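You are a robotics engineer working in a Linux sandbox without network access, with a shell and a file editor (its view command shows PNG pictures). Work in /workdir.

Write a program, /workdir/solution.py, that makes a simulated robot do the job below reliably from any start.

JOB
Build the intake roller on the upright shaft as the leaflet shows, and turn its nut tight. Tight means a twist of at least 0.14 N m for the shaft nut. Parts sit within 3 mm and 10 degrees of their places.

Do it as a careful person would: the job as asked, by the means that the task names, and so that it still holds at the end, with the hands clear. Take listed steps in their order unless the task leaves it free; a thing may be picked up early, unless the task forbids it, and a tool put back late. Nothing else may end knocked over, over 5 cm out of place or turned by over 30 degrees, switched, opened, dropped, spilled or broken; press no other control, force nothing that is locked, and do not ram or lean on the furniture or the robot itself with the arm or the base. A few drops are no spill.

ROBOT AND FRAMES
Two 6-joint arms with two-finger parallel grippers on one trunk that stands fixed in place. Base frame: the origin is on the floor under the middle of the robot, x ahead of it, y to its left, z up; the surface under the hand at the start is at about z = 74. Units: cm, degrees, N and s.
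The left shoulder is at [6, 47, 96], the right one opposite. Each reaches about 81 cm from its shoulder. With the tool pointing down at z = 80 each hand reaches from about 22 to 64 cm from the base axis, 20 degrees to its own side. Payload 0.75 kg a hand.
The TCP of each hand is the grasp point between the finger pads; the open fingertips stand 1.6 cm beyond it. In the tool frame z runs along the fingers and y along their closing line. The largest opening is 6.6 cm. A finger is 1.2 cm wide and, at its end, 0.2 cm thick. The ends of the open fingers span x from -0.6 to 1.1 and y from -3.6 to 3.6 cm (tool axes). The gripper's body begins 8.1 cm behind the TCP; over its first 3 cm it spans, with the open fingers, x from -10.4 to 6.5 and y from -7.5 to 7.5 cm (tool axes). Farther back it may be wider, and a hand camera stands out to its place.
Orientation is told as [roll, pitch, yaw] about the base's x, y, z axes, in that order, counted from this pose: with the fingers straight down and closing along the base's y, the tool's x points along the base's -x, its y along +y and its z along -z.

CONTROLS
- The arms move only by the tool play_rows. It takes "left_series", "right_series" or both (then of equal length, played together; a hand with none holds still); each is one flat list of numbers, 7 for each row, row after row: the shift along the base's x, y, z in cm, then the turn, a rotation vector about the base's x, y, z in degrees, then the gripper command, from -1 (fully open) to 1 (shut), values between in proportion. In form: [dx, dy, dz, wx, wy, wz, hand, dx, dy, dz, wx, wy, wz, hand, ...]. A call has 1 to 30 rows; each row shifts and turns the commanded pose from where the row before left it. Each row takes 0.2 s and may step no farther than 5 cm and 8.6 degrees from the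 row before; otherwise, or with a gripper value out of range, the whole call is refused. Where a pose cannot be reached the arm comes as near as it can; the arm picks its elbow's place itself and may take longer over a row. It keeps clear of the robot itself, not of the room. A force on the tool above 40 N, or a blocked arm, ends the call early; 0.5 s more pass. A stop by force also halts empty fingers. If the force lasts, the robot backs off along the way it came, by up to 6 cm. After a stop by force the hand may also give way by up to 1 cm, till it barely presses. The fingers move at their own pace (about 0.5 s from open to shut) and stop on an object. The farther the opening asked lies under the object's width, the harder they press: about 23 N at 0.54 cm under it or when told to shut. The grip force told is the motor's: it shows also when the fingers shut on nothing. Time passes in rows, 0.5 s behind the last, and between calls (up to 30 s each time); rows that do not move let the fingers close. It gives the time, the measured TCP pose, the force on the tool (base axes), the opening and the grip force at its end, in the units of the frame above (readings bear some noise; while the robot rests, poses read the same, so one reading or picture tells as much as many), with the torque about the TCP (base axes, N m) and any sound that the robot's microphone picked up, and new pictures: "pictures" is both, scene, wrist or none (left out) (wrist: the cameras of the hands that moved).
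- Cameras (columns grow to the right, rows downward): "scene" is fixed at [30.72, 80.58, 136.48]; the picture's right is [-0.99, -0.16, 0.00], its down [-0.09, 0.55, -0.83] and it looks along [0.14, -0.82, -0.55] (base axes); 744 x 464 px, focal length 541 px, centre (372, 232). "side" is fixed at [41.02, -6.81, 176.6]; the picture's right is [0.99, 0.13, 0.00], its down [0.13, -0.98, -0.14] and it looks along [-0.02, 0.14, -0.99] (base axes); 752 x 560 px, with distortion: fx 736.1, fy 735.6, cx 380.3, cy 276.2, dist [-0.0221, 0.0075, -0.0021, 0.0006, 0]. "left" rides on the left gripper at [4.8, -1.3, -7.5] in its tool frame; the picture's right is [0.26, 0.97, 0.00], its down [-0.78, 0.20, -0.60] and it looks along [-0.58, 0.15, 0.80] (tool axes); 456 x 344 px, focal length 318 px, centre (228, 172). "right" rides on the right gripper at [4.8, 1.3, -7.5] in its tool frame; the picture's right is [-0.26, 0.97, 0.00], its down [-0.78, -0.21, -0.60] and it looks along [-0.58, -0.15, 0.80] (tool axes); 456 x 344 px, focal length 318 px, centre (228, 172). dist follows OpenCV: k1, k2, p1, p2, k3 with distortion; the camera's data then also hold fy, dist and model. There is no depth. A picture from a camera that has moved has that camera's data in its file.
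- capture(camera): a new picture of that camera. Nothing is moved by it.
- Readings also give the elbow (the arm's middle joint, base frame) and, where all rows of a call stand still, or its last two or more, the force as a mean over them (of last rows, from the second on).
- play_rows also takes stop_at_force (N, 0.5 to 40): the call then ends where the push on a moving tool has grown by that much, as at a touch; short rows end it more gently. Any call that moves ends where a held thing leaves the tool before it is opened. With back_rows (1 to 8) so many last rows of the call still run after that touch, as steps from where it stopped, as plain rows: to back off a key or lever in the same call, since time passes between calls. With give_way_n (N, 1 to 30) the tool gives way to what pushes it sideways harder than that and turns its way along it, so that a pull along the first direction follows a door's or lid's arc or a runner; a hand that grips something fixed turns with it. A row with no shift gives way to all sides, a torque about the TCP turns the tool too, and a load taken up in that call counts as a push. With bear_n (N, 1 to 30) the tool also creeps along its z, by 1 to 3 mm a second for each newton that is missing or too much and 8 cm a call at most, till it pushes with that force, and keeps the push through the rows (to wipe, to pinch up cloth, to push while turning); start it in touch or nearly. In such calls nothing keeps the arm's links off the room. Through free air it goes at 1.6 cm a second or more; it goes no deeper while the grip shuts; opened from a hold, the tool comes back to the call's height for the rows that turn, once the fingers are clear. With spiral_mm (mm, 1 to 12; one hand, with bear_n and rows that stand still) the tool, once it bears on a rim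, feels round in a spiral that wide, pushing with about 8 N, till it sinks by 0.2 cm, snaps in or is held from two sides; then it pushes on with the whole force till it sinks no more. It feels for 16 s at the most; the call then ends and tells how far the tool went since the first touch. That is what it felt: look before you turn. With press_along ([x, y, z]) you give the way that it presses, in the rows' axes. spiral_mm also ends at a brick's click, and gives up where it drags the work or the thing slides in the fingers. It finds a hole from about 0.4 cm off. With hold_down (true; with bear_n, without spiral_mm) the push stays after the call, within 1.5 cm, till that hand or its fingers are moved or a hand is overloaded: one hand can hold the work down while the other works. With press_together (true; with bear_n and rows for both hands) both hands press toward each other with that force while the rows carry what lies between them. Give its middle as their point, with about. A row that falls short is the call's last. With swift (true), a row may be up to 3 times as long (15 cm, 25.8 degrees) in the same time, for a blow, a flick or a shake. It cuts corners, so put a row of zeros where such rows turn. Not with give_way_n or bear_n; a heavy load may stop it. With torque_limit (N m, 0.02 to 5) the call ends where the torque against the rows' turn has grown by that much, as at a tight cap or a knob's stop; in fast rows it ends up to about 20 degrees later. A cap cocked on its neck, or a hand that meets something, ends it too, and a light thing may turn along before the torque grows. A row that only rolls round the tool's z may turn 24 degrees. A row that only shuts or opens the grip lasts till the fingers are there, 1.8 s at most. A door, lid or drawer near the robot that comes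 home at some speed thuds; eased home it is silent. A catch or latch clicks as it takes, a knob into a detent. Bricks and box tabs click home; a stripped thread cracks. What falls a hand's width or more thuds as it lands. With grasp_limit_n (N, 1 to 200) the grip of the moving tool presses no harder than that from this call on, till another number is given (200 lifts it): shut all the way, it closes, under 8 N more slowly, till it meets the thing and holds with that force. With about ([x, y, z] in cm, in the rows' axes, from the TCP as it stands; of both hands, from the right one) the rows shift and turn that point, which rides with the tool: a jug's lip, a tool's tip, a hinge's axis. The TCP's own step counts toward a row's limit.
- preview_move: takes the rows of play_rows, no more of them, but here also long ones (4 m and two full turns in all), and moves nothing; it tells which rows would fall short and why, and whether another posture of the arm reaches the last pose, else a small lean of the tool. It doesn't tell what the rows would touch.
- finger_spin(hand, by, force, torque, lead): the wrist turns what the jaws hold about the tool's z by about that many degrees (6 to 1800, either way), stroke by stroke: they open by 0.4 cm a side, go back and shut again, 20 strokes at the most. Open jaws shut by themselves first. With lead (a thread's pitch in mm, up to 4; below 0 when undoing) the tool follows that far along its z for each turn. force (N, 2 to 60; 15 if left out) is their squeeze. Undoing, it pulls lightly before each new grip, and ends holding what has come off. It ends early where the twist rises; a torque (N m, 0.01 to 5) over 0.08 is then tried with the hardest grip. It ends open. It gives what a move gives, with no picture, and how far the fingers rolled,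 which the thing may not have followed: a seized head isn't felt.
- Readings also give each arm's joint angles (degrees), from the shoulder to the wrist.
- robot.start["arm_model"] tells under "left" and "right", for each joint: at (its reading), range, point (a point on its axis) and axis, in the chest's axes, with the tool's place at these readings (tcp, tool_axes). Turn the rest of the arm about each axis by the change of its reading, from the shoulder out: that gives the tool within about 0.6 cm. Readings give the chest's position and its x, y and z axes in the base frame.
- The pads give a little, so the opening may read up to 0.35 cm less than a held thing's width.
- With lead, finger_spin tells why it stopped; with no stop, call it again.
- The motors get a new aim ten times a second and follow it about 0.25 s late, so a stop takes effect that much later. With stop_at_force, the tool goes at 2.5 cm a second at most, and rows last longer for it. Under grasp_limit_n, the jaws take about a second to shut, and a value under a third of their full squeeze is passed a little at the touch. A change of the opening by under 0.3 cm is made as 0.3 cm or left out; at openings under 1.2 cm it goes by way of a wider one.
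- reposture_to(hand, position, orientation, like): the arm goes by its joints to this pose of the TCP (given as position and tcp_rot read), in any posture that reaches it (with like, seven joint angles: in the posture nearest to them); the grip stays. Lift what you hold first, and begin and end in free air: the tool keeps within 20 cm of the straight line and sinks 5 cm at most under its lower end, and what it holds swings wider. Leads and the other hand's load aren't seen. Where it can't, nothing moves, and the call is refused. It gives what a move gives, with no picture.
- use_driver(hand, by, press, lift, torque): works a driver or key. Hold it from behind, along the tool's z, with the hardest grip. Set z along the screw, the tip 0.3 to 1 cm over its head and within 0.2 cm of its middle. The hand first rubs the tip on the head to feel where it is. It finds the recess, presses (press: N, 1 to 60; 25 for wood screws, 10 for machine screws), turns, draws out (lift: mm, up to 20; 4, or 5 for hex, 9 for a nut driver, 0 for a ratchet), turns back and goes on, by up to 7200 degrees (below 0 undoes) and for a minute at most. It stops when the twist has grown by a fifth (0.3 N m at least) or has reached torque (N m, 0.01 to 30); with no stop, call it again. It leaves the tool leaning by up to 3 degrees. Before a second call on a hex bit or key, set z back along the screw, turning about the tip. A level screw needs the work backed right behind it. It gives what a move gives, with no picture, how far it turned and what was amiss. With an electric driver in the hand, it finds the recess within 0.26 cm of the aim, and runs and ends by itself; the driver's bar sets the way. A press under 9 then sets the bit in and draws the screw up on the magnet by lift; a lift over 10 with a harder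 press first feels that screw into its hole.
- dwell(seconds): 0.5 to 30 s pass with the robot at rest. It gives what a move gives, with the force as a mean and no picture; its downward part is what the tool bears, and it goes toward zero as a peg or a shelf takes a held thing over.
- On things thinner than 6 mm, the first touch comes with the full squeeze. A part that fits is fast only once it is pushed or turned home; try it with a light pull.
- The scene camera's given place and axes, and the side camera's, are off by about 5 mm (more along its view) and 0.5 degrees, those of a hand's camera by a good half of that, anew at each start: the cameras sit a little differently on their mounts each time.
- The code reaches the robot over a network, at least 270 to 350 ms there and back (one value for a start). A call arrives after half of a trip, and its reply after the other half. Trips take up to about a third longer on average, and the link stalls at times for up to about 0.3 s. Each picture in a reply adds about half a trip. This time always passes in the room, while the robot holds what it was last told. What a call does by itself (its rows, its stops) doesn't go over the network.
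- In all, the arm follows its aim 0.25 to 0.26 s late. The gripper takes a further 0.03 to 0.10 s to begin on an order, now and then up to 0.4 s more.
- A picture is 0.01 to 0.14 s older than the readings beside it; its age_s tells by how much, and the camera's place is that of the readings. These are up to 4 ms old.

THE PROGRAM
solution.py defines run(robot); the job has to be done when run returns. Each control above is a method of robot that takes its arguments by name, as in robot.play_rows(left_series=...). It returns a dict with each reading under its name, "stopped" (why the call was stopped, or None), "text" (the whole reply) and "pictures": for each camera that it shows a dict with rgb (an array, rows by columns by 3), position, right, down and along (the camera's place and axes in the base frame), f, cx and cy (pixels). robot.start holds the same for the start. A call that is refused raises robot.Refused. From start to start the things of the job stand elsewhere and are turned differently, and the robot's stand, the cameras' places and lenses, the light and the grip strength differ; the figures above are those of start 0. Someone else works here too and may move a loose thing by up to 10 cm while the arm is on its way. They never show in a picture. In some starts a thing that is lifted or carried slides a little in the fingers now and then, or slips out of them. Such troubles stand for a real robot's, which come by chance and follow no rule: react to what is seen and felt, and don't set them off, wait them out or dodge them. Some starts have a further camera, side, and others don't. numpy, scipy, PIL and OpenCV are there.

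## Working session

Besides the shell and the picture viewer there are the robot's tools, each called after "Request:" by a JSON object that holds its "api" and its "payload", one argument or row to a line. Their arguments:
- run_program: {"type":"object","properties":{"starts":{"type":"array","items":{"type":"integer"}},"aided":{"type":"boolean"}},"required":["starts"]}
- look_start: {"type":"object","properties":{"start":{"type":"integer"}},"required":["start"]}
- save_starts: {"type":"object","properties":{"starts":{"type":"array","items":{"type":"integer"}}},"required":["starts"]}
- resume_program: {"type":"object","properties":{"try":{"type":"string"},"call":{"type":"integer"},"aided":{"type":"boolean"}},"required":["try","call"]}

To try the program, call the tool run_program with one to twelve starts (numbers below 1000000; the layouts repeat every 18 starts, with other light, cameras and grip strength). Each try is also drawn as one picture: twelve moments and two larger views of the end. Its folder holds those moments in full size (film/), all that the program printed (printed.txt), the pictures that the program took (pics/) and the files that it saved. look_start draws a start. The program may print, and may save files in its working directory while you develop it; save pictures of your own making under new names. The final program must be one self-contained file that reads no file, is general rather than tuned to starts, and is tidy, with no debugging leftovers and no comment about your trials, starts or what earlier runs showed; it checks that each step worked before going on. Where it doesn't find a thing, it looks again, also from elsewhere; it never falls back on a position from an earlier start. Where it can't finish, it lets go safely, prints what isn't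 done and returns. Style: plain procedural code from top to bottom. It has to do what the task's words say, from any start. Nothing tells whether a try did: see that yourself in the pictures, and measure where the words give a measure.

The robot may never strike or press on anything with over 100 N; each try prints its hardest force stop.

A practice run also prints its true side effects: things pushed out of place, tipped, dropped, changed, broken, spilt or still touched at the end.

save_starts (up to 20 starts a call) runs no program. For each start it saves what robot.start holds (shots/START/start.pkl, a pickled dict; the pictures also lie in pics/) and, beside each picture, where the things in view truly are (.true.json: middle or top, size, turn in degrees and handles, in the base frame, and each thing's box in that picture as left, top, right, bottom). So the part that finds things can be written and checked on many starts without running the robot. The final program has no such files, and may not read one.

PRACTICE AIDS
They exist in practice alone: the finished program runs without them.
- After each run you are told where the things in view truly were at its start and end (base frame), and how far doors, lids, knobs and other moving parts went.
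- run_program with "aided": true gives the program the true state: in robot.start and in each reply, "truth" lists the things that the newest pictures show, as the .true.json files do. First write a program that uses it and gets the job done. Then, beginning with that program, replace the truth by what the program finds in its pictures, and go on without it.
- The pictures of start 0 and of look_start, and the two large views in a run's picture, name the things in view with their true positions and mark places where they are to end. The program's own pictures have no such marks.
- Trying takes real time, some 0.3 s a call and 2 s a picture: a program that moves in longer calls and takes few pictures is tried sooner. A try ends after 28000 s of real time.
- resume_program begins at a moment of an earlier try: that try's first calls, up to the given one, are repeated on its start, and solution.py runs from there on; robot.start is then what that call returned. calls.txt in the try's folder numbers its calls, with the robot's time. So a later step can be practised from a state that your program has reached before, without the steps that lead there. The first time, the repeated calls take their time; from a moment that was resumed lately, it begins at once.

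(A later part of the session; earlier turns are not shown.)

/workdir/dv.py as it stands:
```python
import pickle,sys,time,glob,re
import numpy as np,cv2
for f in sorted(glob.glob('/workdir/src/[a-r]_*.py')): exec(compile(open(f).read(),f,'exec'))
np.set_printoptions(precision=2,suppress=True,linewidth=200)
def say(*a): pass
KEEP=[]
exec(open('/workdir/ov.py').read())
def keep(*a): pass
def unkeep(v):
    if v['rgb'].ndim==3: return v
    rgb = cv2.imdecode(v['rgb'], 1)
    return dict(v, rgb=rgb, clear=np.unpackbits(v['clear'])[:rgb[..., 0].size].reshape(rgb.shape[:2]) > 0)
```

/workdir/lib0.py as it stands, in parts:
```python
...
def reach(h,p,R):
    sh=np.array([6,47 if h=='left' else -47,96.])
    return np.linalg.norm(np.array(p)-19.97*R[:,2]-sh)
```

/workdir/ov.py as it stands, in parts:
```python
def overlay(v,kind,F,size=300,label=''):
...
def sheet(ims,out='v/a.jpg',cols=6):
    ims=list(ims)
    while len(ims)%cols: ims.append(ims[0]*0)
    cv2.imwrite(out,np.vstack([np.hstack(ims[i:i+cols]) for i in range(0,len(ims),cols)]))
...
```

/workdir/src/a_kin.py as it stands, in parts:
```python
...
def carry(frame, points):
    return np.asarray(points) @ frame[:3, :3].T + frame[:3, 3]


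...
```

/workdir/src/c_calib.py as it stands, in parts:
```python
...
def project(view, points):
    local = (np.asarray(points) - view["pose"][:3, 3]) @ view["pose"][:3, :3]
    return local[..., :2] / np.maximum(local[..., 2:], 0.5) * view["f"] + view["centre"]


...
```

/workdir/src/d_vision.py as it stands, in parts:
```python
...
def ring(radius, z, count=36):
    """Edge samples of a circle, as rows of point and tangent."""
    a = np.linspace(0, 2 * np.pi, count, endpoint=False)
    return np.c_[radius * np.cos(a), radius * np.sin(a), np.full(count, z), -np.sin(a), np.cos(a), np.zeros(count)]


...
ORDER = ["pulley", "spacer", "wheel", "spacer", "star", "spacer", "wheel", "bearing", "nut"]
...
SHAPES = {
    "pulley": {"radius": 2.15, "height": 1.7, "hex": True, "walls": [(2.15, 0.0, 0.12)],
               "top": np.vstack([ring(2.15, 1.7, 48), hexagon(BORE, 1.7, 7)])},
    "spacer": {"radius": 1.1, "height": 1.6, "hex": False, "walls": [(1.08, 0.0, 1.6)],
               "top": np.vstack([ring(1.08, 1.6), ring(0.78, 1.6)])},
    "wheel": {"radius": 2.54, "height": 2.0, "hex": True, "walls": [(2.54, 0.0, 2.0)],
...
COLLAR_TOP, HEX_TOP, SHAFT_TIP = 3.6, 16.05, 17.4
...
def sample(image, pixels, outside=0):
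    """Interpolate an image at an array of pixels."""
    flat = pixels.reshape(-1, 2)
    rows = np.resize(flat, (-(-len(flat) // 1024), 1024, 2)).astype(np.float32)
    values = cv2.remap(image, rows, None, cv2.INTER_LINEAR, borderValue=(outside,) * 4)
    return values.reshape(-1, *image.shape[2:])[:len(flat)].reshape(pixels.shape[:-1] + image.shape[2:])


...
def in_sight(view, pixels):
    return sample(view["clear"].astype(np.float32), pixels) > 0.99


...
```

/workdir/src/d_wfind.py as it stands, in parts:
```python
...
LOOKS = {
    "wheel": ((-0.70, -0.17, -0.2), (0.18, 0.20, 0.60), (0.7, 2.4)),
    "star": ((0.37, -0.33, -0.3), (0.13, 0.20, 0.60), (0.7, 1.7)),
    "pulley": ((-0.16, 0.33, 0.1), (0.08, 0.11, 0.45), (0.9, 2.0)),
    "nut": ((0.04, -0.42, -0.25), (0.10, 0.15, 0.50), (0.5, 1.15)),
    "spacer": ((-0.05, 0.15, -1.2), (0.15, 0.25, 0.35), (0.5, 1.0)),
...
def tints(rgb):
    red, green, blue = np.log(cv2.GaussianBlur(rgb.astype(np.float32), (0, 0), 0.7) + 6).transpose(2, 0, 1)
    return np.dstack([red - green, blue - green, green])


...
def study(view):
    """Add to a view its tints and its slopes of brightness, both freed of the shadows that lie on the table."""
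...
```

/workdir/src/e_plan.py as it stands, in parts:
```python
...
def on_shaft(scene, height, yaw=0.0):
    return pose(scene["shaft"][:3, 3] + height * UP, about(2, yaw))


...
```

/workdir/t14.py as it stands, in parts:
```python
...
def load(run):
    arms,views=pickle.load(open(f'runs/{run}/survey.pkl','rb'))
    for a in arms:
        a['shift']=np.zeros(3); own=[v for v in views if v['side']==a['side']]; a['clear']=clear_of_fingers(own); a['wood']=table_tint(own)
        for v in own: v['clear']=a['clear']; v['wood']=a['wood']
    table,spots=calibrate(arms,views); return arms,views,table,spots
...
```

```bash
cd /workdir; grep -v "steer\|keep\|blob" runs/026_start56/dbg.txt | cut -c1-260 | sed -n '60,125p'
```

```text
see wheel [ 0.03  0.01 -0.04] 0.81 colour 0.55
see wheel [-0.01  0.03 -0.05] 0.78 colour 0.54
see wheel [-0.01  0.09 -0.06] 0.73 colour 0.55
load wheel tight [-0.02  0.01  0.02] 0.75 wide [-0.04  0.01  0.04] [-0.93 -0.64 -0.28] 0.78 held [ 0.28 -0.09  1.93] 4.96
travel 4 1.5 [35.3  -2.49 95.2 ]
load wheel tight [-0.01 -0.    0.02] 0.8 wide [-0.03  0.    0.04] [-0.8  -0.1  -0.79] 0.81 held [ 0.26 -0.09  1.94] 4.96
load wheel tight [-0.01 -0.    0.01] 0.82 wide [-0.02 -0.    0.03] [-0.5 -0.2 -0.6] 0.8 held [ 0.25 -0.09  1.96] 4.96
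load wheel tight [-0.01 -0.    0.01] 0.79 wide [-0.01 -0.    0.02] [-0.44 -0.17 -0.51] 0.81 held [ 0.24 -0.09  1.97] 4.96
entered 15.233831542470128
release 8.05182789628833 6.9
travel 2 2.4 [34.86 -2.94 85.89]
on shaft? wheel colour at expected 0.34 31
on shaft [-0.03  0.04 -0.15] 0.57
CHECKPOINT 3 @188 19:41
PICK spacer right 90 5 @190 19:41
travel 4 1.5 [25.5  -8.87 79.83]
see spacer [0.02 0.01 0.  ] 0.89 colour 0.55
see spacer [ 0.01  0.01 -0.01] 0.89 colour 0.49
see spacer [-0.03 -0.01 -0.03] 0.85 colour 0.46
load spacer tight [-0.01 -0.01 -0.  ] 0.85 wide [-0.02 -0.01 -0.01] [ 0.38 -1.32 -0.45] 0.79 held [ 0.03 -0.08  1.98] 2.11
travel 3 2.4 [35.51 -2.07 95.31]
load spacer tight [-0.   -0.01  0.01] 0.89 wide [-0.02 -0.01  0.03] [ 0.28 -0.78 -0.32] 0.89 held [ 0.02 -0.08  1.98] 2.11
load spacer tight [-0. -0.  0.] 0.9 wide [-0.02 -0.01  0.02] [ 0.24 -0.45 -0.26] 0.86 held [ 0.01 -0.09  1.99] 2.11
load spacer tight [-0.   -0.    0.01] 0.84 wide [-0.01 -0.    0.04] [-0.08  0.81  0.1 ] 0.84 held [ 0.01 -0.09  1.99] 2.11
entered 15.199544730522973
release 8.952392249576448 8.9
travel 2 0.6 [34.86 -2.94 87.89]
on shaft? spacer colour at expected 0.20 1
on shaft [-0.03  0.02 -0.19] 0.55
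CHECKPOINT 4 @225 19:43
PICK star right -2 5 @225 19:43
travel 3 2.4 [ 45.79 -23.28  79.62]
see star [-0.01 -0.01  0.05] 0.82 colour 0.83
see star [-0.02  0.    0.03] 0.73 colour 0.79
see star [ 0.01 -0.14  0.04] 0.75 colour 0.68
load star tight [-0.   -0.   -0.01] 0.72 wide [-0.   -0.01 -0.01] [ 0.22 -0.29  0.06] 0.75 held [ 0.03 -0.07  1.83] 5.68
travel 3 2.4 [35.54 -2.1  95.15]
load star tight [-0.  0. -0.] 0.67 wide [-0.01  0.   -0.  ] [-0.08 -0.18  0.11] 0.69 held [ 0.03 -0.07  1.82] 5.68
load star tight [-0. -0.  0.] 0.67 wide [-0.01  0.    0.01] [-0.16 -0.13 -0.01] 0.69 held [ 0.02 -0.07  1.82] 5.68
load star tight [-0.  0.  0.] 0.65 wide [-0.01  0.01  0.  ] [-0.26 -0.18 -0.1 ] 0.65 held [ 0.02 -0.07  1.82] 5.68
entered 15.317109579927035
release 10.779643001642555 10.5
travel 2 2.4 [34.86 -2.94 89.49]
on shaft? star colour at expected 0.43 30
on shaft [-0.02 -0.01 -0.07] 0.57
CHECKPOINT 5 @258 19:45
PICK spacer right 47 10 @260 19:45
travel 4 2.4 [26.85 -1.86 79.9 ]
see spacer [-0.02 -0.01 -0.02] 0.96 colour 0.34
see spacer [ 0.02  0.   -0.02] 0.9 colour 0.32
see spacer [-0.14  0.14 -0.04] 0.91 colour 0.30
load spacer tight [-0.    0.    0.01] 0.83 wide [-0.02 -0.    0.03] [-0.1   0.23  0.31] 0.82 held [ 0.11 -0.09  1.88] 2.11
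travel 3 2.4 [35.47 -2.2  95.2 ]
load spacer tight [-0.01 -0.    0.01] 0.77 wide [-0.04 -0.01  0.06] [ 0.16 -0.33 -0.48] 0.77 held [ 0.1  -0.09  1.89] 2.11
load spacer tight [-0.01 -0.    0.01] 0.82 wide [-0.02 -0.01  0.04] [ 0.13 -0.16 -0.37] 0.79 held [ 0.09 -0.09  1.9 ] 2.11
load spacer tight [-0.   -0.    0.01] 0.77 wide [-0.03 -0.    0.05] [-0.14 -0.39  0.38] 0.73 held [ 0.09 -0.09  1.91] 2.11
entered 15.238843675706335
release 12.050488100883058 11.9
travel 3 2.4 [34.86 -2.94 90.89]
on shaft? spacer colour at expected 0.16 0
travel 3 2.4 [34.94 -3.01 94.39]
on shaft? spacer colour at expected 0.14 0
travel 2 2.4 [35.19 -2.22 91.04]
on shaft? spacer colour at expected 0.08 0
travel 3 2.4 [21.55 -9.11 89.34]
travel 2 2.4 [23.65 -7.17 90.68]
```

```bash
cd /workdir && cat show.py; for s in 56 57 58 60 61 62 64 65 67 68 69 71; do echo "== $s"; grep -A1 "on shaft? spacer" runs/026_start$s/dbg.txt | grep -v "^--" | paste - - | awk '{printf "%s/%s(k%s) ", $7,$8,$10}'; echo; done
```

```text
exec(open('dv.py').read())
d=pickle.load(open(sys.argv[1],'rb')); keep=d[-1] if isinstance(d,tuple) else d
a=int(sys.argv[2]) if len(sys.argv)>2 else 0; b=int(sys.argv[3]) if len(sys.argv)>3 else 999
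sheet([overlay(v,k,F,label=str(i+a)) for i,(v,k,F) in enumerate(keep[a:b]) for v in [unkeep(v)]],cols=5)
== 56
0.22/2(k26) 0.20/1(k42) 0.16/0(k58) 0.14/0(k59) 0.08/0(k60) 
== 57
0.21/4(k21) 0.14/0(k37) 0.08/0(k38) 0.22/2(k39) 0.11/0(k61) 0.09/0(k62) 0.14/0(k63) 
== 58
0.20/1(k22) 0.18/3(k43) 0.17/0(k66) 0.19/0(k67) 0.17/2(k68) 
== 60
0.24/5(k26) 0.18/0(k47) 0.25/6(k48) 0.17/1(k71) 
== 61
0.19/25(k21) 0.11/0(k22) 0.18/11(k23) 0.15/0(k50) 0.21/1(k51) 0.08/0(k72) 0.14/0(k73) 0.16/0(k74) 
== 62
0.30/6(k25) 0.18/2(k43) 0.15/0(k61) 0.14/0(k62) 0.16/0(k63) 
== 64
0.30/7(k21) 0.10/0(k39) 0.16/0(k40) 0.14/0(k41) 0.05/0(k49) 0.22/0(k50) 0.37/18(k51) 
== 65
0.25/6(k21) 0.20/3(k42) 0.14/0(k65) 0.10/0(k66) 0.19/0(k67) 
== 67
0.23/5(k21) 0.22/3(k44) 0.15/0(k65) 0.13/0(k66) 0.15/0(k67) 
== 68
0.25/5(k26) 0.15/0(k44) 0.14/0(k45) 0.14/0(k46) 0.35/16(k54) 
== 69
0.28/4(k21) 0.15/0(k37) 0.19/0(k38) 0.16/0(k39) 0.16/0(k47) 0.26/21(k48) 0.36/14(k49) 
== 71
0.19/1(k24) 0.30/12(k25) 0.17/0(k41) 0.13/0(k42) 0.16/0(k43) 0.08/0(k56) 0.33/17(k57) 
```

```bash
cd /workdir && grep -v "steer\|keep\|blob" runs/026_start56/dbg.txt | cut -c1-300 | sed -n '125,165p'
```

```text
travel 2 2.4 [23.65 -7.17 90.68]
travel 2 2.4 [21.93 -5.74 90.68]
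travel 2 2.4 [ 24. -38. 106.]
STOPPED None ['left hand out of reach, approached as far as the arm can: row 5 (row 5: the arm is stretched; short by 1.0 cm and 4.0 degrees)', "left joints allow a turn about the tool's z of: [230.0, -110.0]"] @416 19:52
MISHAP the left arm was stopped @416 19:52
TRUTH [('belt pulley', [36.0, -2.0, 78.4], 0), ('black spacer', [36.0, -2.0, 86.7], 0), ('green intake wheel', [43.6, 19.4, 75.0], 0), ('black spacer', [35.9, -2.0, 83.7], 0), ('orange star wheel', [36.0, -2.0, 85.2], 0), ('black spacer', [36.0, -2.0, 80.1], 0), ('green intake wheel', [36.0, -2.0, 8
travel 2 2.4 [22.8   3.59 90.69]
travel 2 2.4 [21.97  2.81 90.69]
travel 2 2.4 [23.76  4.21 90.69]
travel 2 2.4 [ 24.  38. 106.]
STOPPED None ['left hand out of reach, approached as far as the arm can: row 4 (row 4: the arm is stretched; short by 1.4 cm and 8.0 degrees)', "left joints allow a turn about the tool's z of: [170.0, -170.0]"] @537 19:57
MISHAP the left arm was stopped @537 19:57
TRUTH [('belt pulley', [36.0, -2.0, 78.4], 0), ('black spacer', [36.0, -2.0, 86.7], 0), ('green intake wheel', [43.6, 19.4, 75.0], 0), ('black spacer', [35.9, -2.0, 83.7], 0), ('orange star wheel', [36.0, -2.0, 85.2], 0), ('black spacer', [36.0, -2.0, 80.1], 0), ('green intake wheel', [36.0, -2.0, 8
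travel 2 2.4 [22.8   3.59 90.69]
travel 2 2.4 [21.97  2.81 90.69]
travel 2 2.4 [23.76  4.21 90.69]
travel 2 2.4 [ 24.  38. 106.]
STOPPED None ['left hand out of reach, approached as far as the arm can: row 5 (row 5: the arm is stretched; short by 1.5 cm and 8.0 degrees)', "left joints allow a turn about the tool's z of: [180.0, -160.0]"] @658 20:02
MISHAP the left arm was stopped @658 20:02
TRUTH [('belt pulley', [36.0, -2.0, 78.4], 0), ('black spacer', [36.0, -2.0, 86.7], 0), ('green intake wheel', [43.6, 19.4, 75.0], 0), ('black spacer', [35.9, -2.0, 83.7], 0), ('orange star wheel', [36.0, -2.0, 85.2], 0), ('black spacer', [36.0, -2.0, 80.1], 0), ('green intake wheel', [36.0, -2.0, 8
travel 2 2.4 [22.8   3.59 90.69]
travel 2 2.4 [21.97  2.81 90.69]
travel 2 2.4 [23.76  4.21 90.69]
travel 2 2.4 [ 24.  38. 106.]
STOPPED None ['left hand out of reach, approached as far as the arm can: row 5 (row 5: the arm is stretched; short by 0.7 cm and 4.0 degrees)', "left joints allow a turn about the tool's z of: [180.0, -160.0]"] @779 20:07
MISHAP the left arm was stopped @779 20:07
TRUTH [('belt pulley', [36.0, -2.0, 78.4], 0), ('black spacer', [36.0, -2.0, 86.7], 0), ('green intake wheel', [43.6, 19.4, 75.0], 0), ('black spacer', [35.9, -2.0, 83.7], 0), ('orange star wheel', [36.0, -2.0, 85.2], 0), ('black spacer', [36.0, -2.0, 80.1], 0), ('green intake wheel', [36.0, -2.0, 8
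travel 2 2.4 [22.8   3.59 90.69]
travel 2 2.4 [21.97  2.81 90.69]
travel 2 2.4 [23.76  4.21 90.69]
travel 2 2.4 [ 24.  38. 106.]
STOPPED None ['left hand out of reach, approached as far as the arm can: row 5 (row 5: the arm is stretched; short by 0.7 cm and 4.0 degrees)', "left joints allow a turn about the tool's z of: [180.0, -160.0]"] @900 20:12
MISHAP the left arm was stopped @900 20:12
TRUTH [('belt pulley', [36.0, -2.0, 78.4], 0), ('black spacer', [36.0, -2.0, 86.7], 0), ('green intake wheel', [43.6, 19.4, 75.0], 0), ('black spacer', [35.9, -2.0, 83.7], 0), ('orange star wheel', [36.0, -2.0, 85.2], 0), ('black spacer', [36.0, -2.0, 80.1], 0), ('green intake wheel', [36.0, -2.0, 8
travel 2 2.4 [22.8   3.59 90.69]
travel 2 2.4 [21.97  2.81 90.69]
travel 2 2.4 [23.76  4.21 90.69]
travel 2 2.4 [ 24.  38. 106.]
STOPPED None ['left hand out of reach, approached as far as the arm can: row 4 (row 4: the arm is stretched; short by 0.6 cm and 4.0 degrees)', "left joints allow a turn about the tool's z of: [170.0, -170.0]"] @1021 20:17
MISHAP the left arm was stopped @1021 20:17
TRUTH [('belt pulley', [36.0, -2.0, 78.4], 0), ('black spacer', [36.0, -2.0, 86.7], 0), ('green intake wheel', [43.6, 19.4, 75.0], 0), ('black spacer', [35.9, -2.0, 83.7], 0), ('orange star wheel', [36.0, -2.0, 85.2], 0), ('black spacer', [36.0, -2.0, 80.1], 0), ('green intake wheel', [36.0, -2.0, 8
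```

```bash
cd /workdir && cat dv.py; cat ov.py | head -40; cat > t21.py <<'E'
exec(open('dv.py').read())
ims=[]
for s,ks in ((56,(26,42,58,59,60)),(57,(37,38,39,61,62)),(64,(39,40,41,49,51)),(65,(21,42,65,66,67))):
    keep=pickle.load(open('runs/026_start%d/keep.pkl'%s,'rb'))
    for k in ks:
        v,kind,F=keep[k]; v=unkeep(v)
        study(v)
        face = np.vstack([ring(r, SHAPES[kind]["height"], 16)[:, :3] for r in np.linspace(*LOOKS[kind][2], 5)[1:-1]])
        px=project(v,carry(F,face)); t=sample(v['tints'],px)
        face2=ring(0.93,1.6,32)[:,:3]; t2=sample(v['tints'],project(v,carry(F,face2)))
        print(s,k,kind,np.percentile(t[:,2],[10,50,90]).round(2),np.median(t2,axis=0).round(2),np.percentile(t2[:,2],[10,90]).round(2))
        ims.append(overlay(v,kind,F,label='%d/%d'%(s,k)))
sheet(ims,cols=5)
E
python3 t21.py
```

```text
import pickle,sys,time,glob,re
import numpy as np,cv2
for f in sorted(glob.glob('/workdir/src/[a-r]_*.py')): exec(compile(open(f).read(),f,'exec'))
np.set_printoptions(precision=2,suppress=True,linewidth=200)
def say(*a): pass
KEEP=[]
exec(open('/workdir/ov.py').read())
def keep(*a): pass
def unkeep(v):
    if v['rgb'].ndim==3: return v
    rgb = cv2.imdecode(v['rgb'], 1)
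    return dict(v, rgb=rgb, clear=np.unpackbits(v['clear'])[:rgb[..., 0].size].reshape(rgb.shape[:2]) > 0)
def overlay(v,kind,F,size=300,label=''):
    px,_=draw(v,edges_for(v,kind,F),F[None]); px=px[0]
    c=(px.min(0)+px.max(0))/2; h=max(np.ptp(px,axis=0).max()*.6,12); k=size/2/h
    M=np.array([[k,0,size/2-k*c[0]],[0,k,size/2-k*c[1]]])
    im=cv2.warpAffine(v['rgb'][:,:,::-1].copy(),M,(size,size),flags=cv2.INTER_CUBIC)
    im=(255*(im/255.)**.8).astype(np.uint8)
    for u in (px-c)*k+size/2: cv2.circle(im,tuple(np.round(u*8).astype(int)),7,(255,0,255),-1,cv2.LINE_AA,3)
    cv2.putText(im,label,(3,14),0,.45,(255,255,0),1)
    return im
def sheet(ims,out='v/a.jpg',cols=6):
    ims=list(ims)
    while len(ims)%cols: ims.append(ims[0]*0)
    cv2.imwrite(out,np.vstack([np.hstack(ims[i:i+cols]) for i in range(0,len(ims),cols)]))
KIND={'belt pulley':'pulley','black spacer':'spacer','green intake wheel':'wheel','orange star wheel':'star','roller bearing':'bearing','shaft nut':'nut'}
56 26 spacer [-1.78 -0.71 -0.24] [-0.09  0.26 -1.55] [-1.83 -0.24]
56 42 spacer [-1.15 -0.22 -0.03] [-0.11  0.28 -0.87] [-1.31 -0.19]
56 58 spacer [-1.31 -0.37  0.02] [ 0.01  0.04 -0.69] [-1.28 -0.33]
56 59 spacer [-1.17 -0.27 -0.01] [-0.03  0.22 -0.52] [-1.27 -0.22]
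56 60 spacer [-0.75 -0.09  0.02] [-0.07  0.26 -0.38] [-0.98 -0.01]
57 37 spacer [-0.9  -0.23 -0.01] [-0.13  0.18 -0.82] [-1.07  0.01]
57 38 spacer [-0.7  -0.14 -0.  ] [-0.16  0.3  -0.38] [-0.92 -0.02]
57 39 spacer [-1.23 -0.46 -0.01] [-0.13  0.35 -0.92] [-1.27 -0.03]
57 61 spacer [-0.92 -0.18  0.03] [-0.04  0.16 -0.42] [-1.06 -0.04]
57 62 spacer [-0.75 -0.11  0.03] [-0.09  0.3  -0.27] [-0.93  0.12]
64 39 spacer [-0.77 -0.12 -0.02] [-0.13  0.28 -0.66] [-1.01 -0.04]
64 40 spacer [-0.99 -0.23 -0.04] [-0.16  0.33 -0.59] [-1.05 -0.06]
64 41 spacer [-0.98 -0.25 -0.03] [-0.15  0.33 -0.69] [-1.13 -0.02]
64 49 spacer [-0.54 -0.21 -0.04] [-0.09  0.04 -0.2 ] [-0.71  0.02]
64 51 spacer [-1.28 -0.86 -0.03] [-0.16  0.11 -0.84] [-1.25 -0.05]
65 21 spacer [-1.46 -0.58 -0.12] [-0.1   0.23 -0.73] [-1.57 -0.17]
65 42 spacer [-1.31 -0.32  0.01] [-0.11  0.27 -1.1 ] [-1.52 -0.  ]
65 65 spacer [-1.12 -0.3  -0.  ] [-0.    0.12 -0.62] [-1.3  -0.29]
65 66 spacer [-0.75 -0.23 -0.04] [-0.12  0.33 -0.38] [-1.16 -0.2 ]
65 67 spacer [-1.29 -0.33 -0.04] [-0.08  0.22 -0.74] [-1.49 -0.32]
```

View /workdir/v/a.jpg

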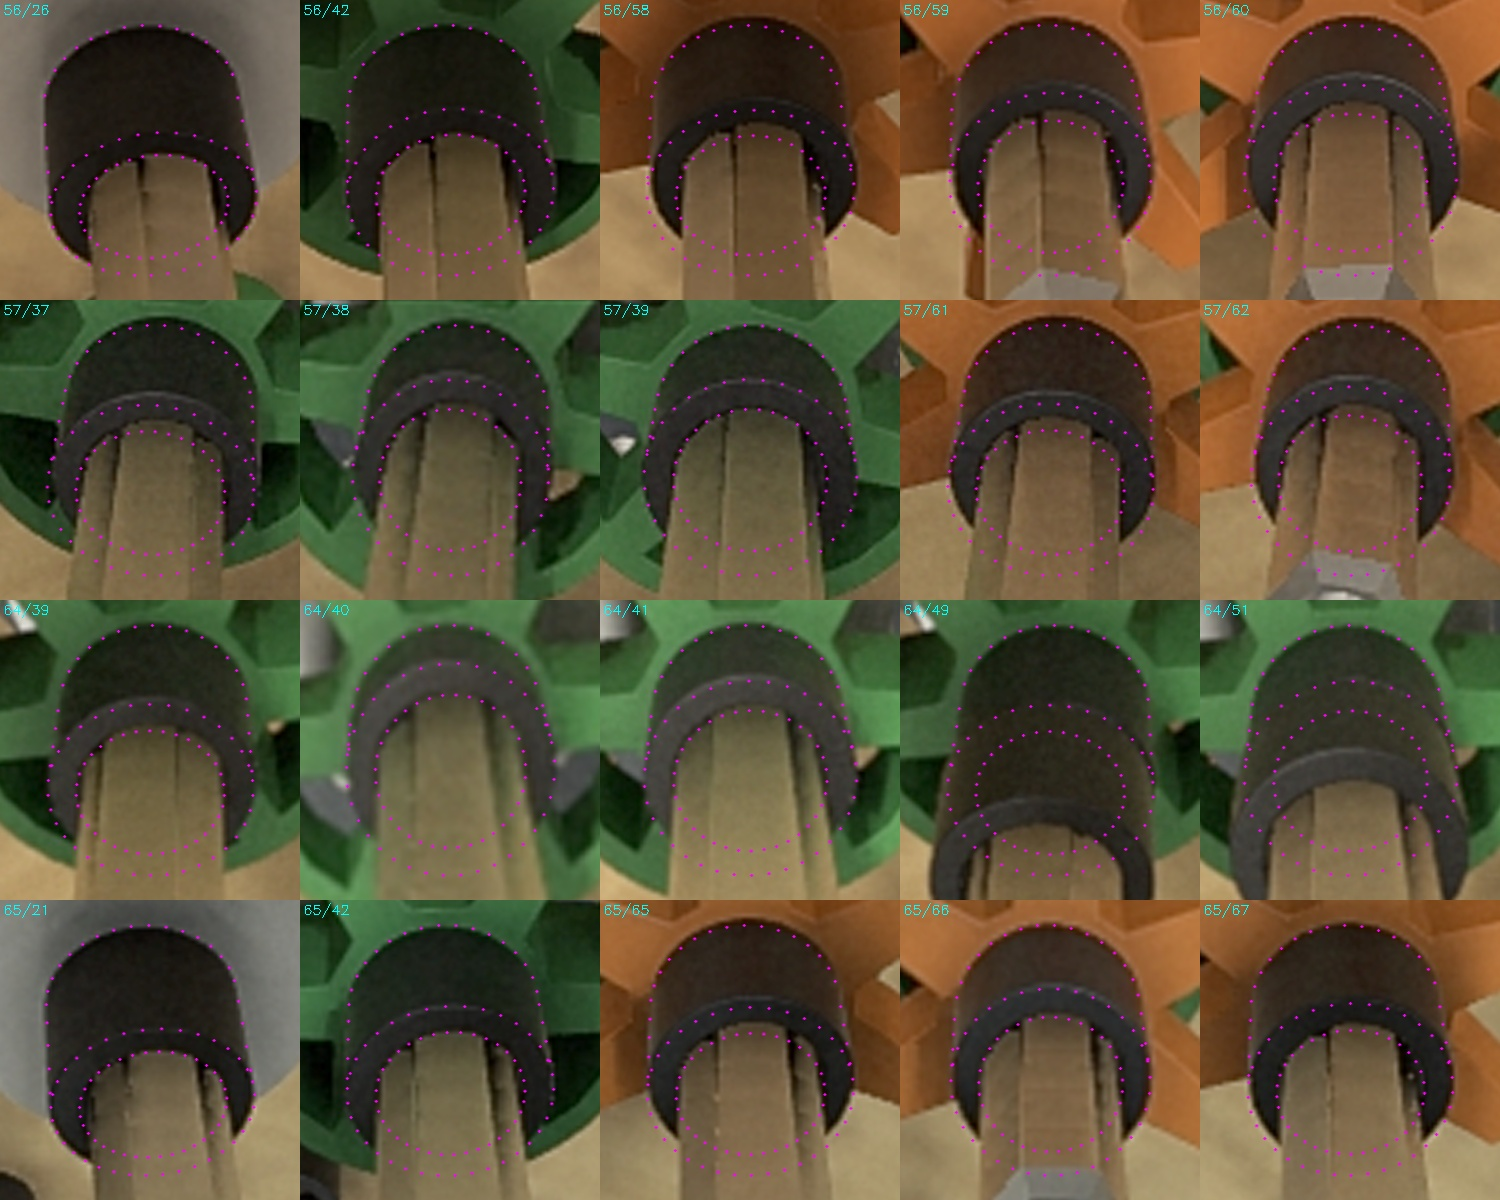

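```bash
cd /workdir && for s in 60 62 69 68 64; do echo "== $s"; grep -n -B7 "MISHAP" runs/026_start$s/dbg.txt | grep -v "keep\|blob\|TRUTH" | cut -c1-250 | awk '!/left hand out of reach/' | head -26; done 2>&1 | cut -c1-230 | head -120
```

```text
== 60
493-see bearing [ 0.02  0.18 -0.03] 0.86 colour 0.43
495-  steer [ 0.   -4.03 -0.17  0.72  4.14 -0.99] left [-0.06 -0.1  -0.13 -0.25 -0.42  0.06] mm [1.89 1.68 2.6 ] F [ 2.   3.2 -3.6] bend 47
496-load bearing tight [-0.04 -0.01 -0.03] 0.81 wide [-0.05 -0.01 -0.02] [ 0.12 -0.92  0.24] 0.8 held [ 0.15 -0.01  2.2 ] 2.74
498-travel 4 2.4 [45.22 -2.73 96.01]
499-STOPPED stopped in row 17 (right hand): the held thing left the tool; the commanded pose is now the measured one ["right joints allow a turn about the tool's z of: [170.0, -170.0]", 'stopped in row 17 (right hand): the held th
500:MISHAP the right arm was stopped @420 19:53
--
505-on shaft [-0.01  0.02  0.55] 0.45
507-PICK bearing right 45 25 @426 19:54
508-travel 2 2.4 [45.24 -2.56 96.68]
509-see bearing [-0.13  0.08 -0.01] 0.48 colour 0.25
511:MISHAP the bearing is not where it was @428 19:54
513-travel 3 2.4 [40.34 -5.65 91.3 ]
514-travel 2 2.4 [41.04 -6.53 91.3 ]
515-travel 2 2.4 [37.58 -6.43 89.96]
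516-travel 2 2.4 [ 24. -38. 106.]
517-STOPPED None ['right hand out of reach, approached as far as the arm can: row 7 (row 7: the arm is stretched; short by 0.5 cm and 2.0 degrees)', "right joints allow a turn about the tool's z of: [90.0, -250.0]"] @527 19:58
518:MISHAP the right arm was stopped @527 19:58
520-travel 2 2.4 [40.34 -5.65 91.3 ]
521-travel 2 2.4 [41.04 -6.53 91.3 ]
522-travel 2 2.4 [37.58 -6.43 89.96]
523-travel 2 2.4 [ 24. -38. 106.]
525:MISHAP the left arm was stopped @650 20:03
527-travel 2 2.4 [38.68  4.   89.96]
528-travel 2 2.4 [37.73  2.69 89.96]
529-travel 2 2.4 [39.85  5.13 89.96]
== 62
47-  steer [-0.08  0.41  0.13  0.06 -0.96 -0.07] left [-0.04 -0.24  0.5   0.04 -0.68 -0.08] mm [ 0.5  -0.36  0.21] F [-5.6 -2.4  2.5] bend 53
48-  steer [-0.04  0.29  0.5   0.11 -1.2  -0.19] left [ 0.12 -0.07  0.32 -0.04  0.24  0.2 ] mm [-2.76 -0.02 -1.27] F [2.  1.7 1.6] bend 53
49-  steer [ 0.12 -0.07  0.32 -0.04  0.24  0.2 ] left [ 0.12 -0.06 -0.52 -0.01  0.77  0.19] mm [-0.19  1.56  2.85] F [4.5 1.4 6.5] bend 53
50-see pulley [ 0.25  0.23 -0.03] 0.9 colour 0.87
52-  steer [-0.   -4.   -0.46 -0.54  4.4   0.88] left [-0.09 -0.05 -0.47  0.11  0.14 -0.13] mm [2.32 0.51 3.08] F [ 5.   1.7 -4.3] bend 53
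53-STOPPED stopped in row 1 (right hand): the held thing left the tool; the commanded pose is now the measured one ["right joints allow a turn about the tool's z of: [200.0, -140.0]", 'stopped in row 1 (right hand): the held thing
54:MISHAP the right arm was stopped @73 19:34
--
372:MISHAP the left arm was stopped @424 19:51
--
390:MISHAP the left arm was stopped @545 19:55
--
407:MISHAP the left arm was stopped @666 20:00
--
422:MISHAP the left arm was stopped @789 20:04
--
439:MISHAP the left arm was stopped @910 20:09
--
456:MISHAP the left arm was stopped @1031 20:14
--
474:MISHAP the left arm was stopped @1154 20:18
--
491:MISHAP the left arm was stopped @1277 20:23
--
508:MISHAP the left arm was stopped @1398 20:27
--
== 69
601-  steer [ 0.07  0.43  0.81 -0.3  -1.16  0.53] left [-0.01  0.13 -0.06 -0.17 -0.    0.2 ] mm [-0.33 -0.54 -0.87] F [ 0.3 -1.8  2.1] bend 55
602-  steer [-0.01  0.47  0.51 -0.23 -0.91  0.32] left [-0.02 -0.22  0.43 -0.18 -0.14  0.24] mm [-1.35  0.42 -0.18] F [ 0.6 -1.   2.6] bend 56
603-  steer [-0.02  0.08  0.88 -0.24 -0.89  0.33] left [ 0.    0.09 -0.14 -0.23  0.02  0.27] mm [-0.13 -0.8  -0.04] F [ 0.6 -1.6  2. ] bend 56
604-see star [-0.   -0.03  0.03] 0.57 colour 0.54
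606-STOPPED stopped in row 6 (left hand): the held thing left the tool; the commanded pose is now the measured one ["left joints allow a turn about the tool's z of: [150.0, -190.0]", 'stopped in row 6 (left hand): the held thing l
607:MISHAP the left arm was stopped @504 19:59
--
619-travel 2 2.4 [ 24.  38. 106.]
624-STOPPED None ['right hand out of reach, approached as far as the arm can: row 7 (row 7: the arm is stretched; short by 0.5 cm and 2.0 degrees)', "right joints allow a turn about the tool's z of: [90.0, -250.0]"] @604 20:03
625:MISHAP the right arm was stopped @604 20:03
--
638-travel 2 2.4 [ 24. -38. 106.]
642-STOPPED None ['right hand out of reach, approached as far as the arm can: row 7 (row 7: the arm is stretched; short by 0.4 cm and 1.0 degrees)', "right joints allow a turn about the tool's z of: [90.0, -250.0]"] @704 20:07
643:MISHAP the right arm was stopped @704 20:07
--
668:MISHAP the left arm was stopped @825 20:12
--
679-travel 2 2.4 [ 24.  38. 106.]
684-STOPPED None ['right hand out of reach, approached as far as the arm can: row 7 (row 7: the arm is stretched; short by 0.3 cm and 1.0 degrees)', "right joints allow a turn about the tool's z of: [90.0, -260.0]"] @925 20:17
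685:MISHAP the right arm was stopped @925 20:17
== 68
650-  steer [-0.1   0.25  1.27  0.07 -1.75 -0.31] left [-0.08 -0.04 -0.02  0.09 -0.02  0.19] mm [-0.24 -0.49  0.45] F [ 0.5 -1.5  3. ] bend 62
651-  steer [-0.08  0.36  0.49  0.04 -0.91  0.28] left [-0.04 -0.09 -0.19  0.19  0.3  -0.15] mm [0.09 0.09 1.63] F [ 1.5 -1.7  2.4] bend 63
652-  steer [-0.04  0.25  0.22  0.15 -0.44 -0.07] left [ 0.08  0.24 -0.41  0.06  0.33  0.01] mm [ 1.11  0.19 -0.22] F [ 1.2 -0.7  2. ] bend 63
653-see star [-0.12 -0.06  0.06] 0.55 colour 0.40
655-STOPPED stopped in row 5 (left hand): the held thing left the tool; the commanded pose is now the measured one ["left joints allow a turn about the tool's z of: [150.0, -190.0]", 'stopped in row 5 (left hand): the held thing l
656:MISHAP the left arm was stopped @544 20:01
--
679:MISHAP the left arm was stopped @668 20:06
--
700:MISHAP the left arm was stopped @789 20:12
--
721:MISHAP the left arm was stopped @910 20:17
--
743:MISHAP the left arm was stopped @1031 20:23
== 64
432-  steer [-0.02  0.14  0.77 -0.02 -1.    0.09] left [-0.04  0.03  0.21  0.03 -0.04  0.01] mm [-0.8   0.64 -1.46] F [ 0.2 -0.6  1.2] bend 66
433-  steer [-0.04  0.37  0.64  0.02 -0.81  0.02] left [ 0.03  0.07 -0.    0.08  0.12 -0.17] mm [ 0.12  0.7  -0.75] F [-0.2 -0.5  2.3] bend 66
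434-see star [-0.06 -0.05  0.07] 0.54 colour 0.47
436-  steer [ 0.   -3.51 -7.5   0.07 11.01 -0.17] left [ 0.07  0.56 -0.94 -0.22 -0.01 -0.02] mm [ 2.17 -3.34  0.36] F [ 0.2 -0.4 -3.5] bend 59
437-load star tight [ 0.03 -0.01  0.03] 0.27 wide [-0.02 -0.04 -0.01] [ 1.76 -8.78 -0.27] 0.36 held [ 0.2  -0.04  1.92] 5.62
439:MISHAP the star sits askew in the hand @382 19:51
441-SET DOWN star [36.94 14.02 74.47] @383 19:51
442-travel 3 2.4 [36.9  14.15 80.39]
443-load star tight [0.03 0.01 0.02] 0.17 wide [-0.38 -0.02  0.21] [  0.4  -14.46  -0.19] 0.31 held [ 0.2  -0.04  1.92] 5.59
445:MISHAP the star sits askew in the hand @385 19:51
447-SET DOWN star [36.94 14.02 74.47] @386 19:51
448-travel 2 2.4 [36.9  14.15 80.39]
449-load star tight [-0.   -0.03  0.  ] 0.24 wide [-0.39 -0.02  0.24] [  0.4  -14.52  -0.19] 0.3 held [ 0.2  -0.04  1.92] 5.59
451:MISHAP the star sits askew in the hand @388 19:51
453-SET DOWN star [36.94 14.02 74.47] @389 19:51
454-travel 2 2.4 [36.9  14.15 80.39]
455-load star tight [ 0.   -0.03  0.01] 0.21 wide [-0.29 -0.03  0.14] [  0.2  -13.09  -0.59] 0.31 held [ 0.2  -0.04  1.92] 5.59
457:MISHAP the star sits askew in the hand @391 19:51
459-SET DOWN star [36.94 14.02 74.47] @392 19:51
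460-travel 2 2.4 [36.9  14.15 80.39]
461-load star tight [ 0.03 -0.    0.01] 0.21 wide [-0.41 -0.02  0.24] [  0.48 -15.16   0.04] 0.33 held [ 0.2  -0.04  1.92] 5.59
463:MISHAP the star sits askew in the hand @394 19:51
465-SET DOWN star [36.94 14.02 74.47] @395 19:51
466-travel 2 2.4 [36.9  14.15 80.39]
467-load star tight [0.04 0.01 0.02] 0.18 wide [-0.39 -0.02  0.22] [  0.39 -14.83  -0.05] 0.35 held [ 0.2  -0.04  1.92] 5.59
469:MISHAP the star sits askew in the hand @397 19:52
```

```bash
cd /workdir && grep -n "see star\|load star\|keep" runs/026_start64/dbg.txt | tail -32 | head -14 | cut -c1-150; grep -A1 "on shaft? bearing\|see bearing\|on shaft \[" runs/026_start60/dbg.txt | tail -12; grep TRUTH runs/026_start60/dbg.txt | head -1 | tr ')' '\n' | grep bearing;  grep TRUTH runs/026_start64/dbg.txt | head -1 | tr ')' '\n' | grep star; grep TRUTH runs/026_start62/dbg.txt | head -1 | tr ')' '\n' | grep pulley
cat > t21.py <<'E'
exec(open('dv.py').read())
ims=[]
import itertools
for a in sys.argv[1:]:
    s,ks=a.split(':')
    keep=pickle.load(open(glob.glob('runs/*%s/keep.pkl'%s)[-1],'rb'))
    for k in ks.split(','):
        v,kind,F=keep[int(k)]; v=unkeep(v)
        ims.append(overlay(v,kind,F,size=380,label='%s/%s'%(s,k)))
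sheet(ims,cols=4)
E
python3 t21.py 026_start64:52,53,54,55,56,57 026_start60:-2,-1
```

```text
397:load star tight [-0.  0. -0.] 0.72 wide [ 0.    0.01 -0.01] [-0.57 -0.14  0.02] 0.74 held [ 0.1  -0.05  1.92] 5.66
398:   keep 72
402:load star tight [ 0.  0. -0.] 0.74 wide [ 0.01  0.01 -0.01] [-0.51  0.   -0.04] 0.75 held [ 0.09 -0.05  1.92] 5.66
403:   keep 73
410:load star tight [-0.  0.  0.] 0.69 wide [-0.    0.01 -0.  ] [-0.51 -0.3  -0.12] 0.7 held [ 0.09 -0.05  1.91] 5.66
411:   keep 74
420:   keep 75
422:   keep 75
425:see star [0.   0.05 0.03] 0.57 colour 0.56
426:   keep 76
429:see star [-0.03 -0.02  0.07] 0.6 colour 0.54
430:   keep 77
434:see star [-0.06 -0.05  0.07] 0.54 colour 0.47
435:   keep 78
   keep 86
--
see bearing [ 0.02  0.18 -0.03] 0.86 colour 0.43
   keep 87
--
on shaft? bearing colour at expected 0.38 25
   keep 89
on shaft [-0.01  0.02  0.55] 0.45
   keep 89
--
see bearing [-0.13  0.08 -0.01] 0.48 colour 0.25
   keep 90
, ('roller bearing', [45.8, -1.9, 90.7], 16
, ('orange star wheel', [35.7, 3.3, 93.5], 1
TRUTH [('belt pulley', [57.2, -19.2, 74.8], 0
```

View /workdir/v/a.jpg

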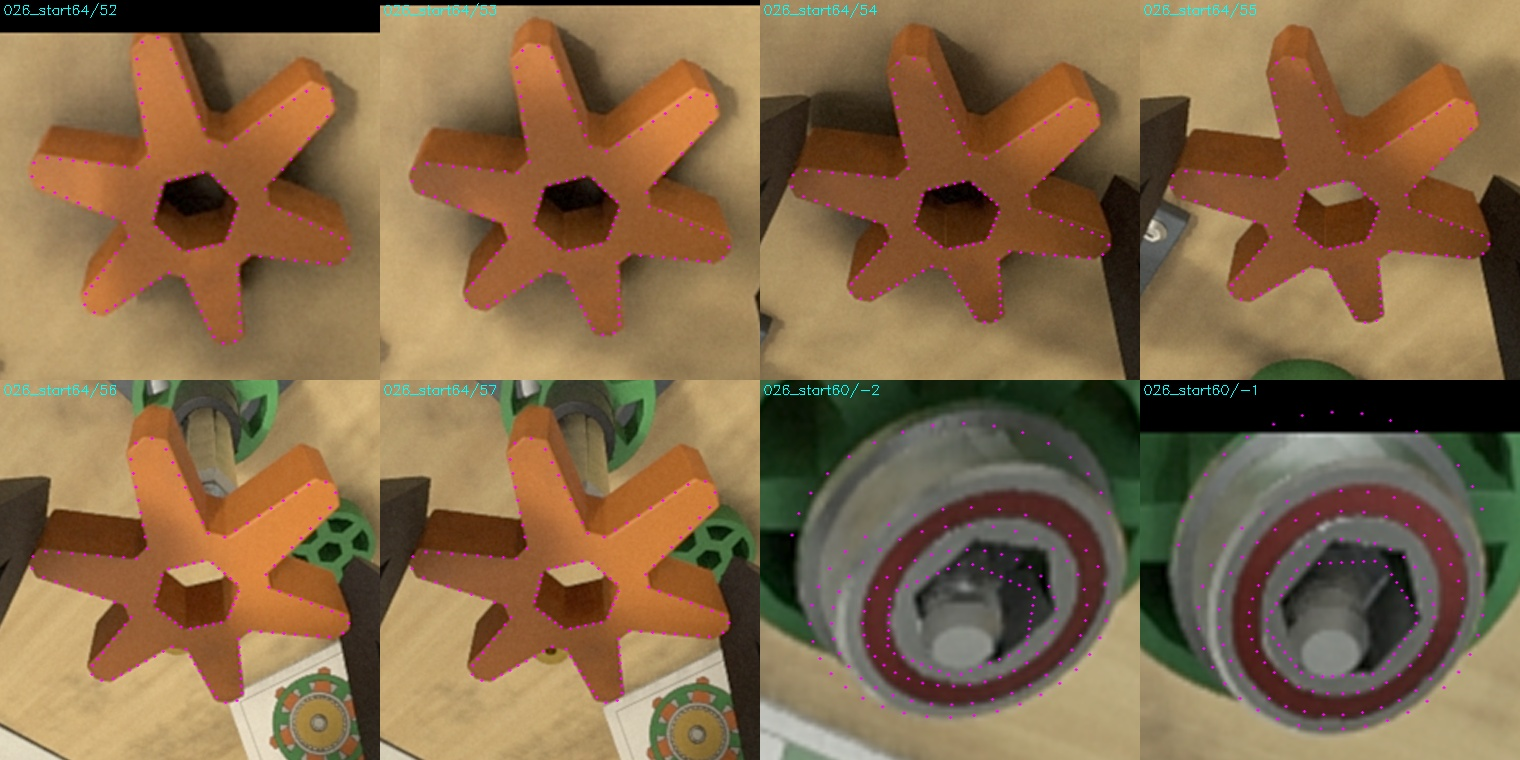

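```bash
cd /workdir
cat src/c_calib.py | sed -n 1,30p; python3 - <<'E'
import re,glob,pickle
# collect on-shaft views: (run, keep index, kind, stack index)
out=[]
for d in sorted(glob.glob('runs/02[2-6]_start*')):
    try: L=open(d+'/dbg.txt').read().split('\n')
    except: continue
    ck=None; n=0
    for i,l in enumerate(L):
        if l.startswith('CHECKPOINT'): ck=int(l.split()[1]); mis=False
        if l.startswith('MISHAP'): mis=True
        if l.startswith('on shaft?') and ck is not None:
            out.append((d,int(L[i+1].split()[1]),l.split()[2],ck,mis)); n+=1
    print(d,n,end='; ')
pickle.dump(out,open('onshaft_idx.pkl','wb'))
E
```

```text
# ---------------------------------------------------------------- calibration

def rays(view, pixels):
    """Directions in the camera's frame."""
    pixels = np.atleast_2d(pixels)
    return np.c_[(pixels - view["centre"]) / view["f"], np.ones(len(pixels))]


def project(view, points):
    local = (np.asarray(points) - view["pose"][:3, 3]) @ view["pose"][:3, :3]
    return local[..., :2] / np.maximum(local[..., 2:], 0.5) * view["f"] + view["centre"]


def clear_of_fingers(views):
    """A mask without the open fingers: they are what stays dark in the pictures of one camera."""
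    bright = [v["rgb"].max(axis=2) / np.percentile(v["rgb"].max(axis=2), 90) for v in views]
    dark = (np.percentile(bright, 80, axis=0) < 0.5).astype(np.uint8)
    return 1 - cv2.dilate(cv2.morphologyEx(dark, cv2.MORPH_OPEN, np.ones((3, 3))), np.ones((5, 5)))


def find_matches(views):
    """Rows of (first view, second view, ray in the first, ray in the second) for spots seen twice."""
    sift = cv2.SIFT_create(contrastThreshold=0.012, enable_precise_upscale=True)
    spots = []
    for view in views:
        keys, marks = sift.detectAndCompute(cv2.cvtColor(view["rgb"], cv2.COLOR_RGB2GRAY),
                                            cv2.erode(view["clear"], np.ones((7, 7))))
        if len(keys) < 2:
            spots.append(None)
            continue
runs/022_start0 10; runs/022_start41 9; runs/022_start45 10; runs/022_start46 5; runs/022_start52 13; runs/022_start55 5; runs/023_start46 1; runs/023_start55 1; runs/024_start41 0; runs/025_start41 0; runs/026_start56 8; runs/026_start57 10; runs/026_start58 11; runs/026_start60 9; runs/026_start61 11; runs/026_start62 9; runs/026_start64 12; runs/026_start65 8; runs/026_start67 8; runs/026_start68 14; runs/026_start69 16; runs/026_start71 10; 
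```

```bash
cd /workdir && cat > t22.py <<'E'
exec(open('dv.py').read())
idx=pickle.load(open('onshaft_idx.pkl','rb'))
def behind(view,points,shaft):
    eye=view['pose'][:3,3]; top=shaft[2,3]+HEX_TOP
    share=np.maximum(top-points[:,2],0)/np.maximum(eye[2]-points[:,2],1)
    ray=points[:,None]+np.linspace(0.1,1,10)[:,None]*(share[:,None]*(eye-points))[:,None]
    return (np.linalg.norm(ray[...,:2]-shaft[:2,3],axis=2).min(axis=1)<0.7)&(share>0)
RAD={'pulley':(1.0,1.9),'spacer':(0.88,0.98),'wheel':(2.28,2.44),'star':(0.85,1.05),'bearing':(0.98,1.15),'nut':(0.6,1.1)}
res={}
last=None
for d,k,kind,ck,mis in idx:
    if mis or d.startswith('runs/022') and 0: continue
    if d!=last:
        keep_=pickle.load(open(d+'/keep.pkl','rb')); last=d; seen=set()
        arms,scene=pickle.load(open(d+'/ck_0.pkl','rb'))
    v=unkeep(keep_[k][0]) if k<len(keep_) else None
    if v is None or keep_[k][1]!=kind: continue
    if d.endswith(('64','68','69','71')) and ck>=3 and (ck in seen or ck>3): continue
    seen.add(ck)
    t=tints(v['rgb'])-np.r_[v['wood'],0].astype(np.float32)
    soft=cv2.GaussianBlur(t,(0,0),2); wooden=np.linalg.norm(soft[...,:2],axis=2)<0.14
    t[...,2]-=np.percentile(soft[...,2][wooden],60)
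    seat=COLLAR_TOP+sum(SHAPES[x]['height'] for x in ORDER[:ck])
    F=keep_[k][2].copy(); F=on_shaft(scene,(seat-0.12) if kind!='nut' else F[2,3]-scene['shaft'][2,3])
    P=carry(F,np.vstack([ring(r,SHAPES[kind]['height'],24)[:,:3] for r in np.linspace(*RAD[kind],3)]))
    px=project(v,P); ok=~behind(v,P,scene['shaft'])&in_sight(v,px)
    if ok.sum()<5: print('few',d,k,kind); continue
    res.setdefault((ck,kind),[]).append(np.r_[np.median(sample(t,px[ok]),axis=0),ok.mean()])
for key in sorted(res):
    r=np.array(res[key]); print(key,len(r),'min',r.min(0),'med',np.median(r,0),'max',r.max(0))
E
python3 t22.py
```

```text
(0, 'pulley') 16 min [-0.25  0.29 -0.18  0.28] med [-0.14  0.3   0.02  1.  ] max [-0.14  0.43  0.21  1.  ]
(0, 'spacer') 1 min [-0.08  0.19 -1.1   1.  ] med [-0.08  0.19 -1.1   1.  ] max [-0.08  0.19 -1.1   1.  ]
(1, 'spacer') 21 min [-0.16  0.17 -1.71  0.32] med [-0.11  0.26 -1.5   0.75] max [-0.04  0.32 -1.11  0.79]
(2, 'wheel') 17 min [-0.73 -0.21 -0.59  0.86] med [-0.7  -0.19 -0.39  0.88] max [-0.65 -0.17 -0.19  0.89]
(3, 'spacer') 20 min [-0.18  0.23 -1.82  0.64] med [-0.14  0.31 -1.33  0.71] max [-0.12  0.37 -1.13  0.72]
(4, 'star') 13 min [ 0.37 -0.41 -1.11  0.69] med [ 0.39 -0.37 -0.76  0.71] max [ 0.41 -0.27 -0.41  0.72]
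(5, 'spacer') 26 min [-0.15  0.2  -1.78  0.68] med [-0.13  0.29 -1.52  0.69] max [-0.06  0.35 -1.19  0.71]
(6, 'wheel') 6 min [-0.73 -0.22 -0.67  1.  ] med [-0.68 -0.19 -0.4   1.  ] max [-0.65 -0.17 -0.17  1.  ]
(7, 'bearing') 4 min [ 0.36  0.21 -1.34  1.  ] med [ 0.47  0.24 -1.03  1.  ] max [ 0.66  0.25 -0.93  1.  ]
(8, 'nut') 5 min [ 0.04 -0.49 -0.47  1.  ] med [ 0.05 -0.46 -0.27  1.  ] max [ 0.06 -0.45 -0.2   1.  ]
```

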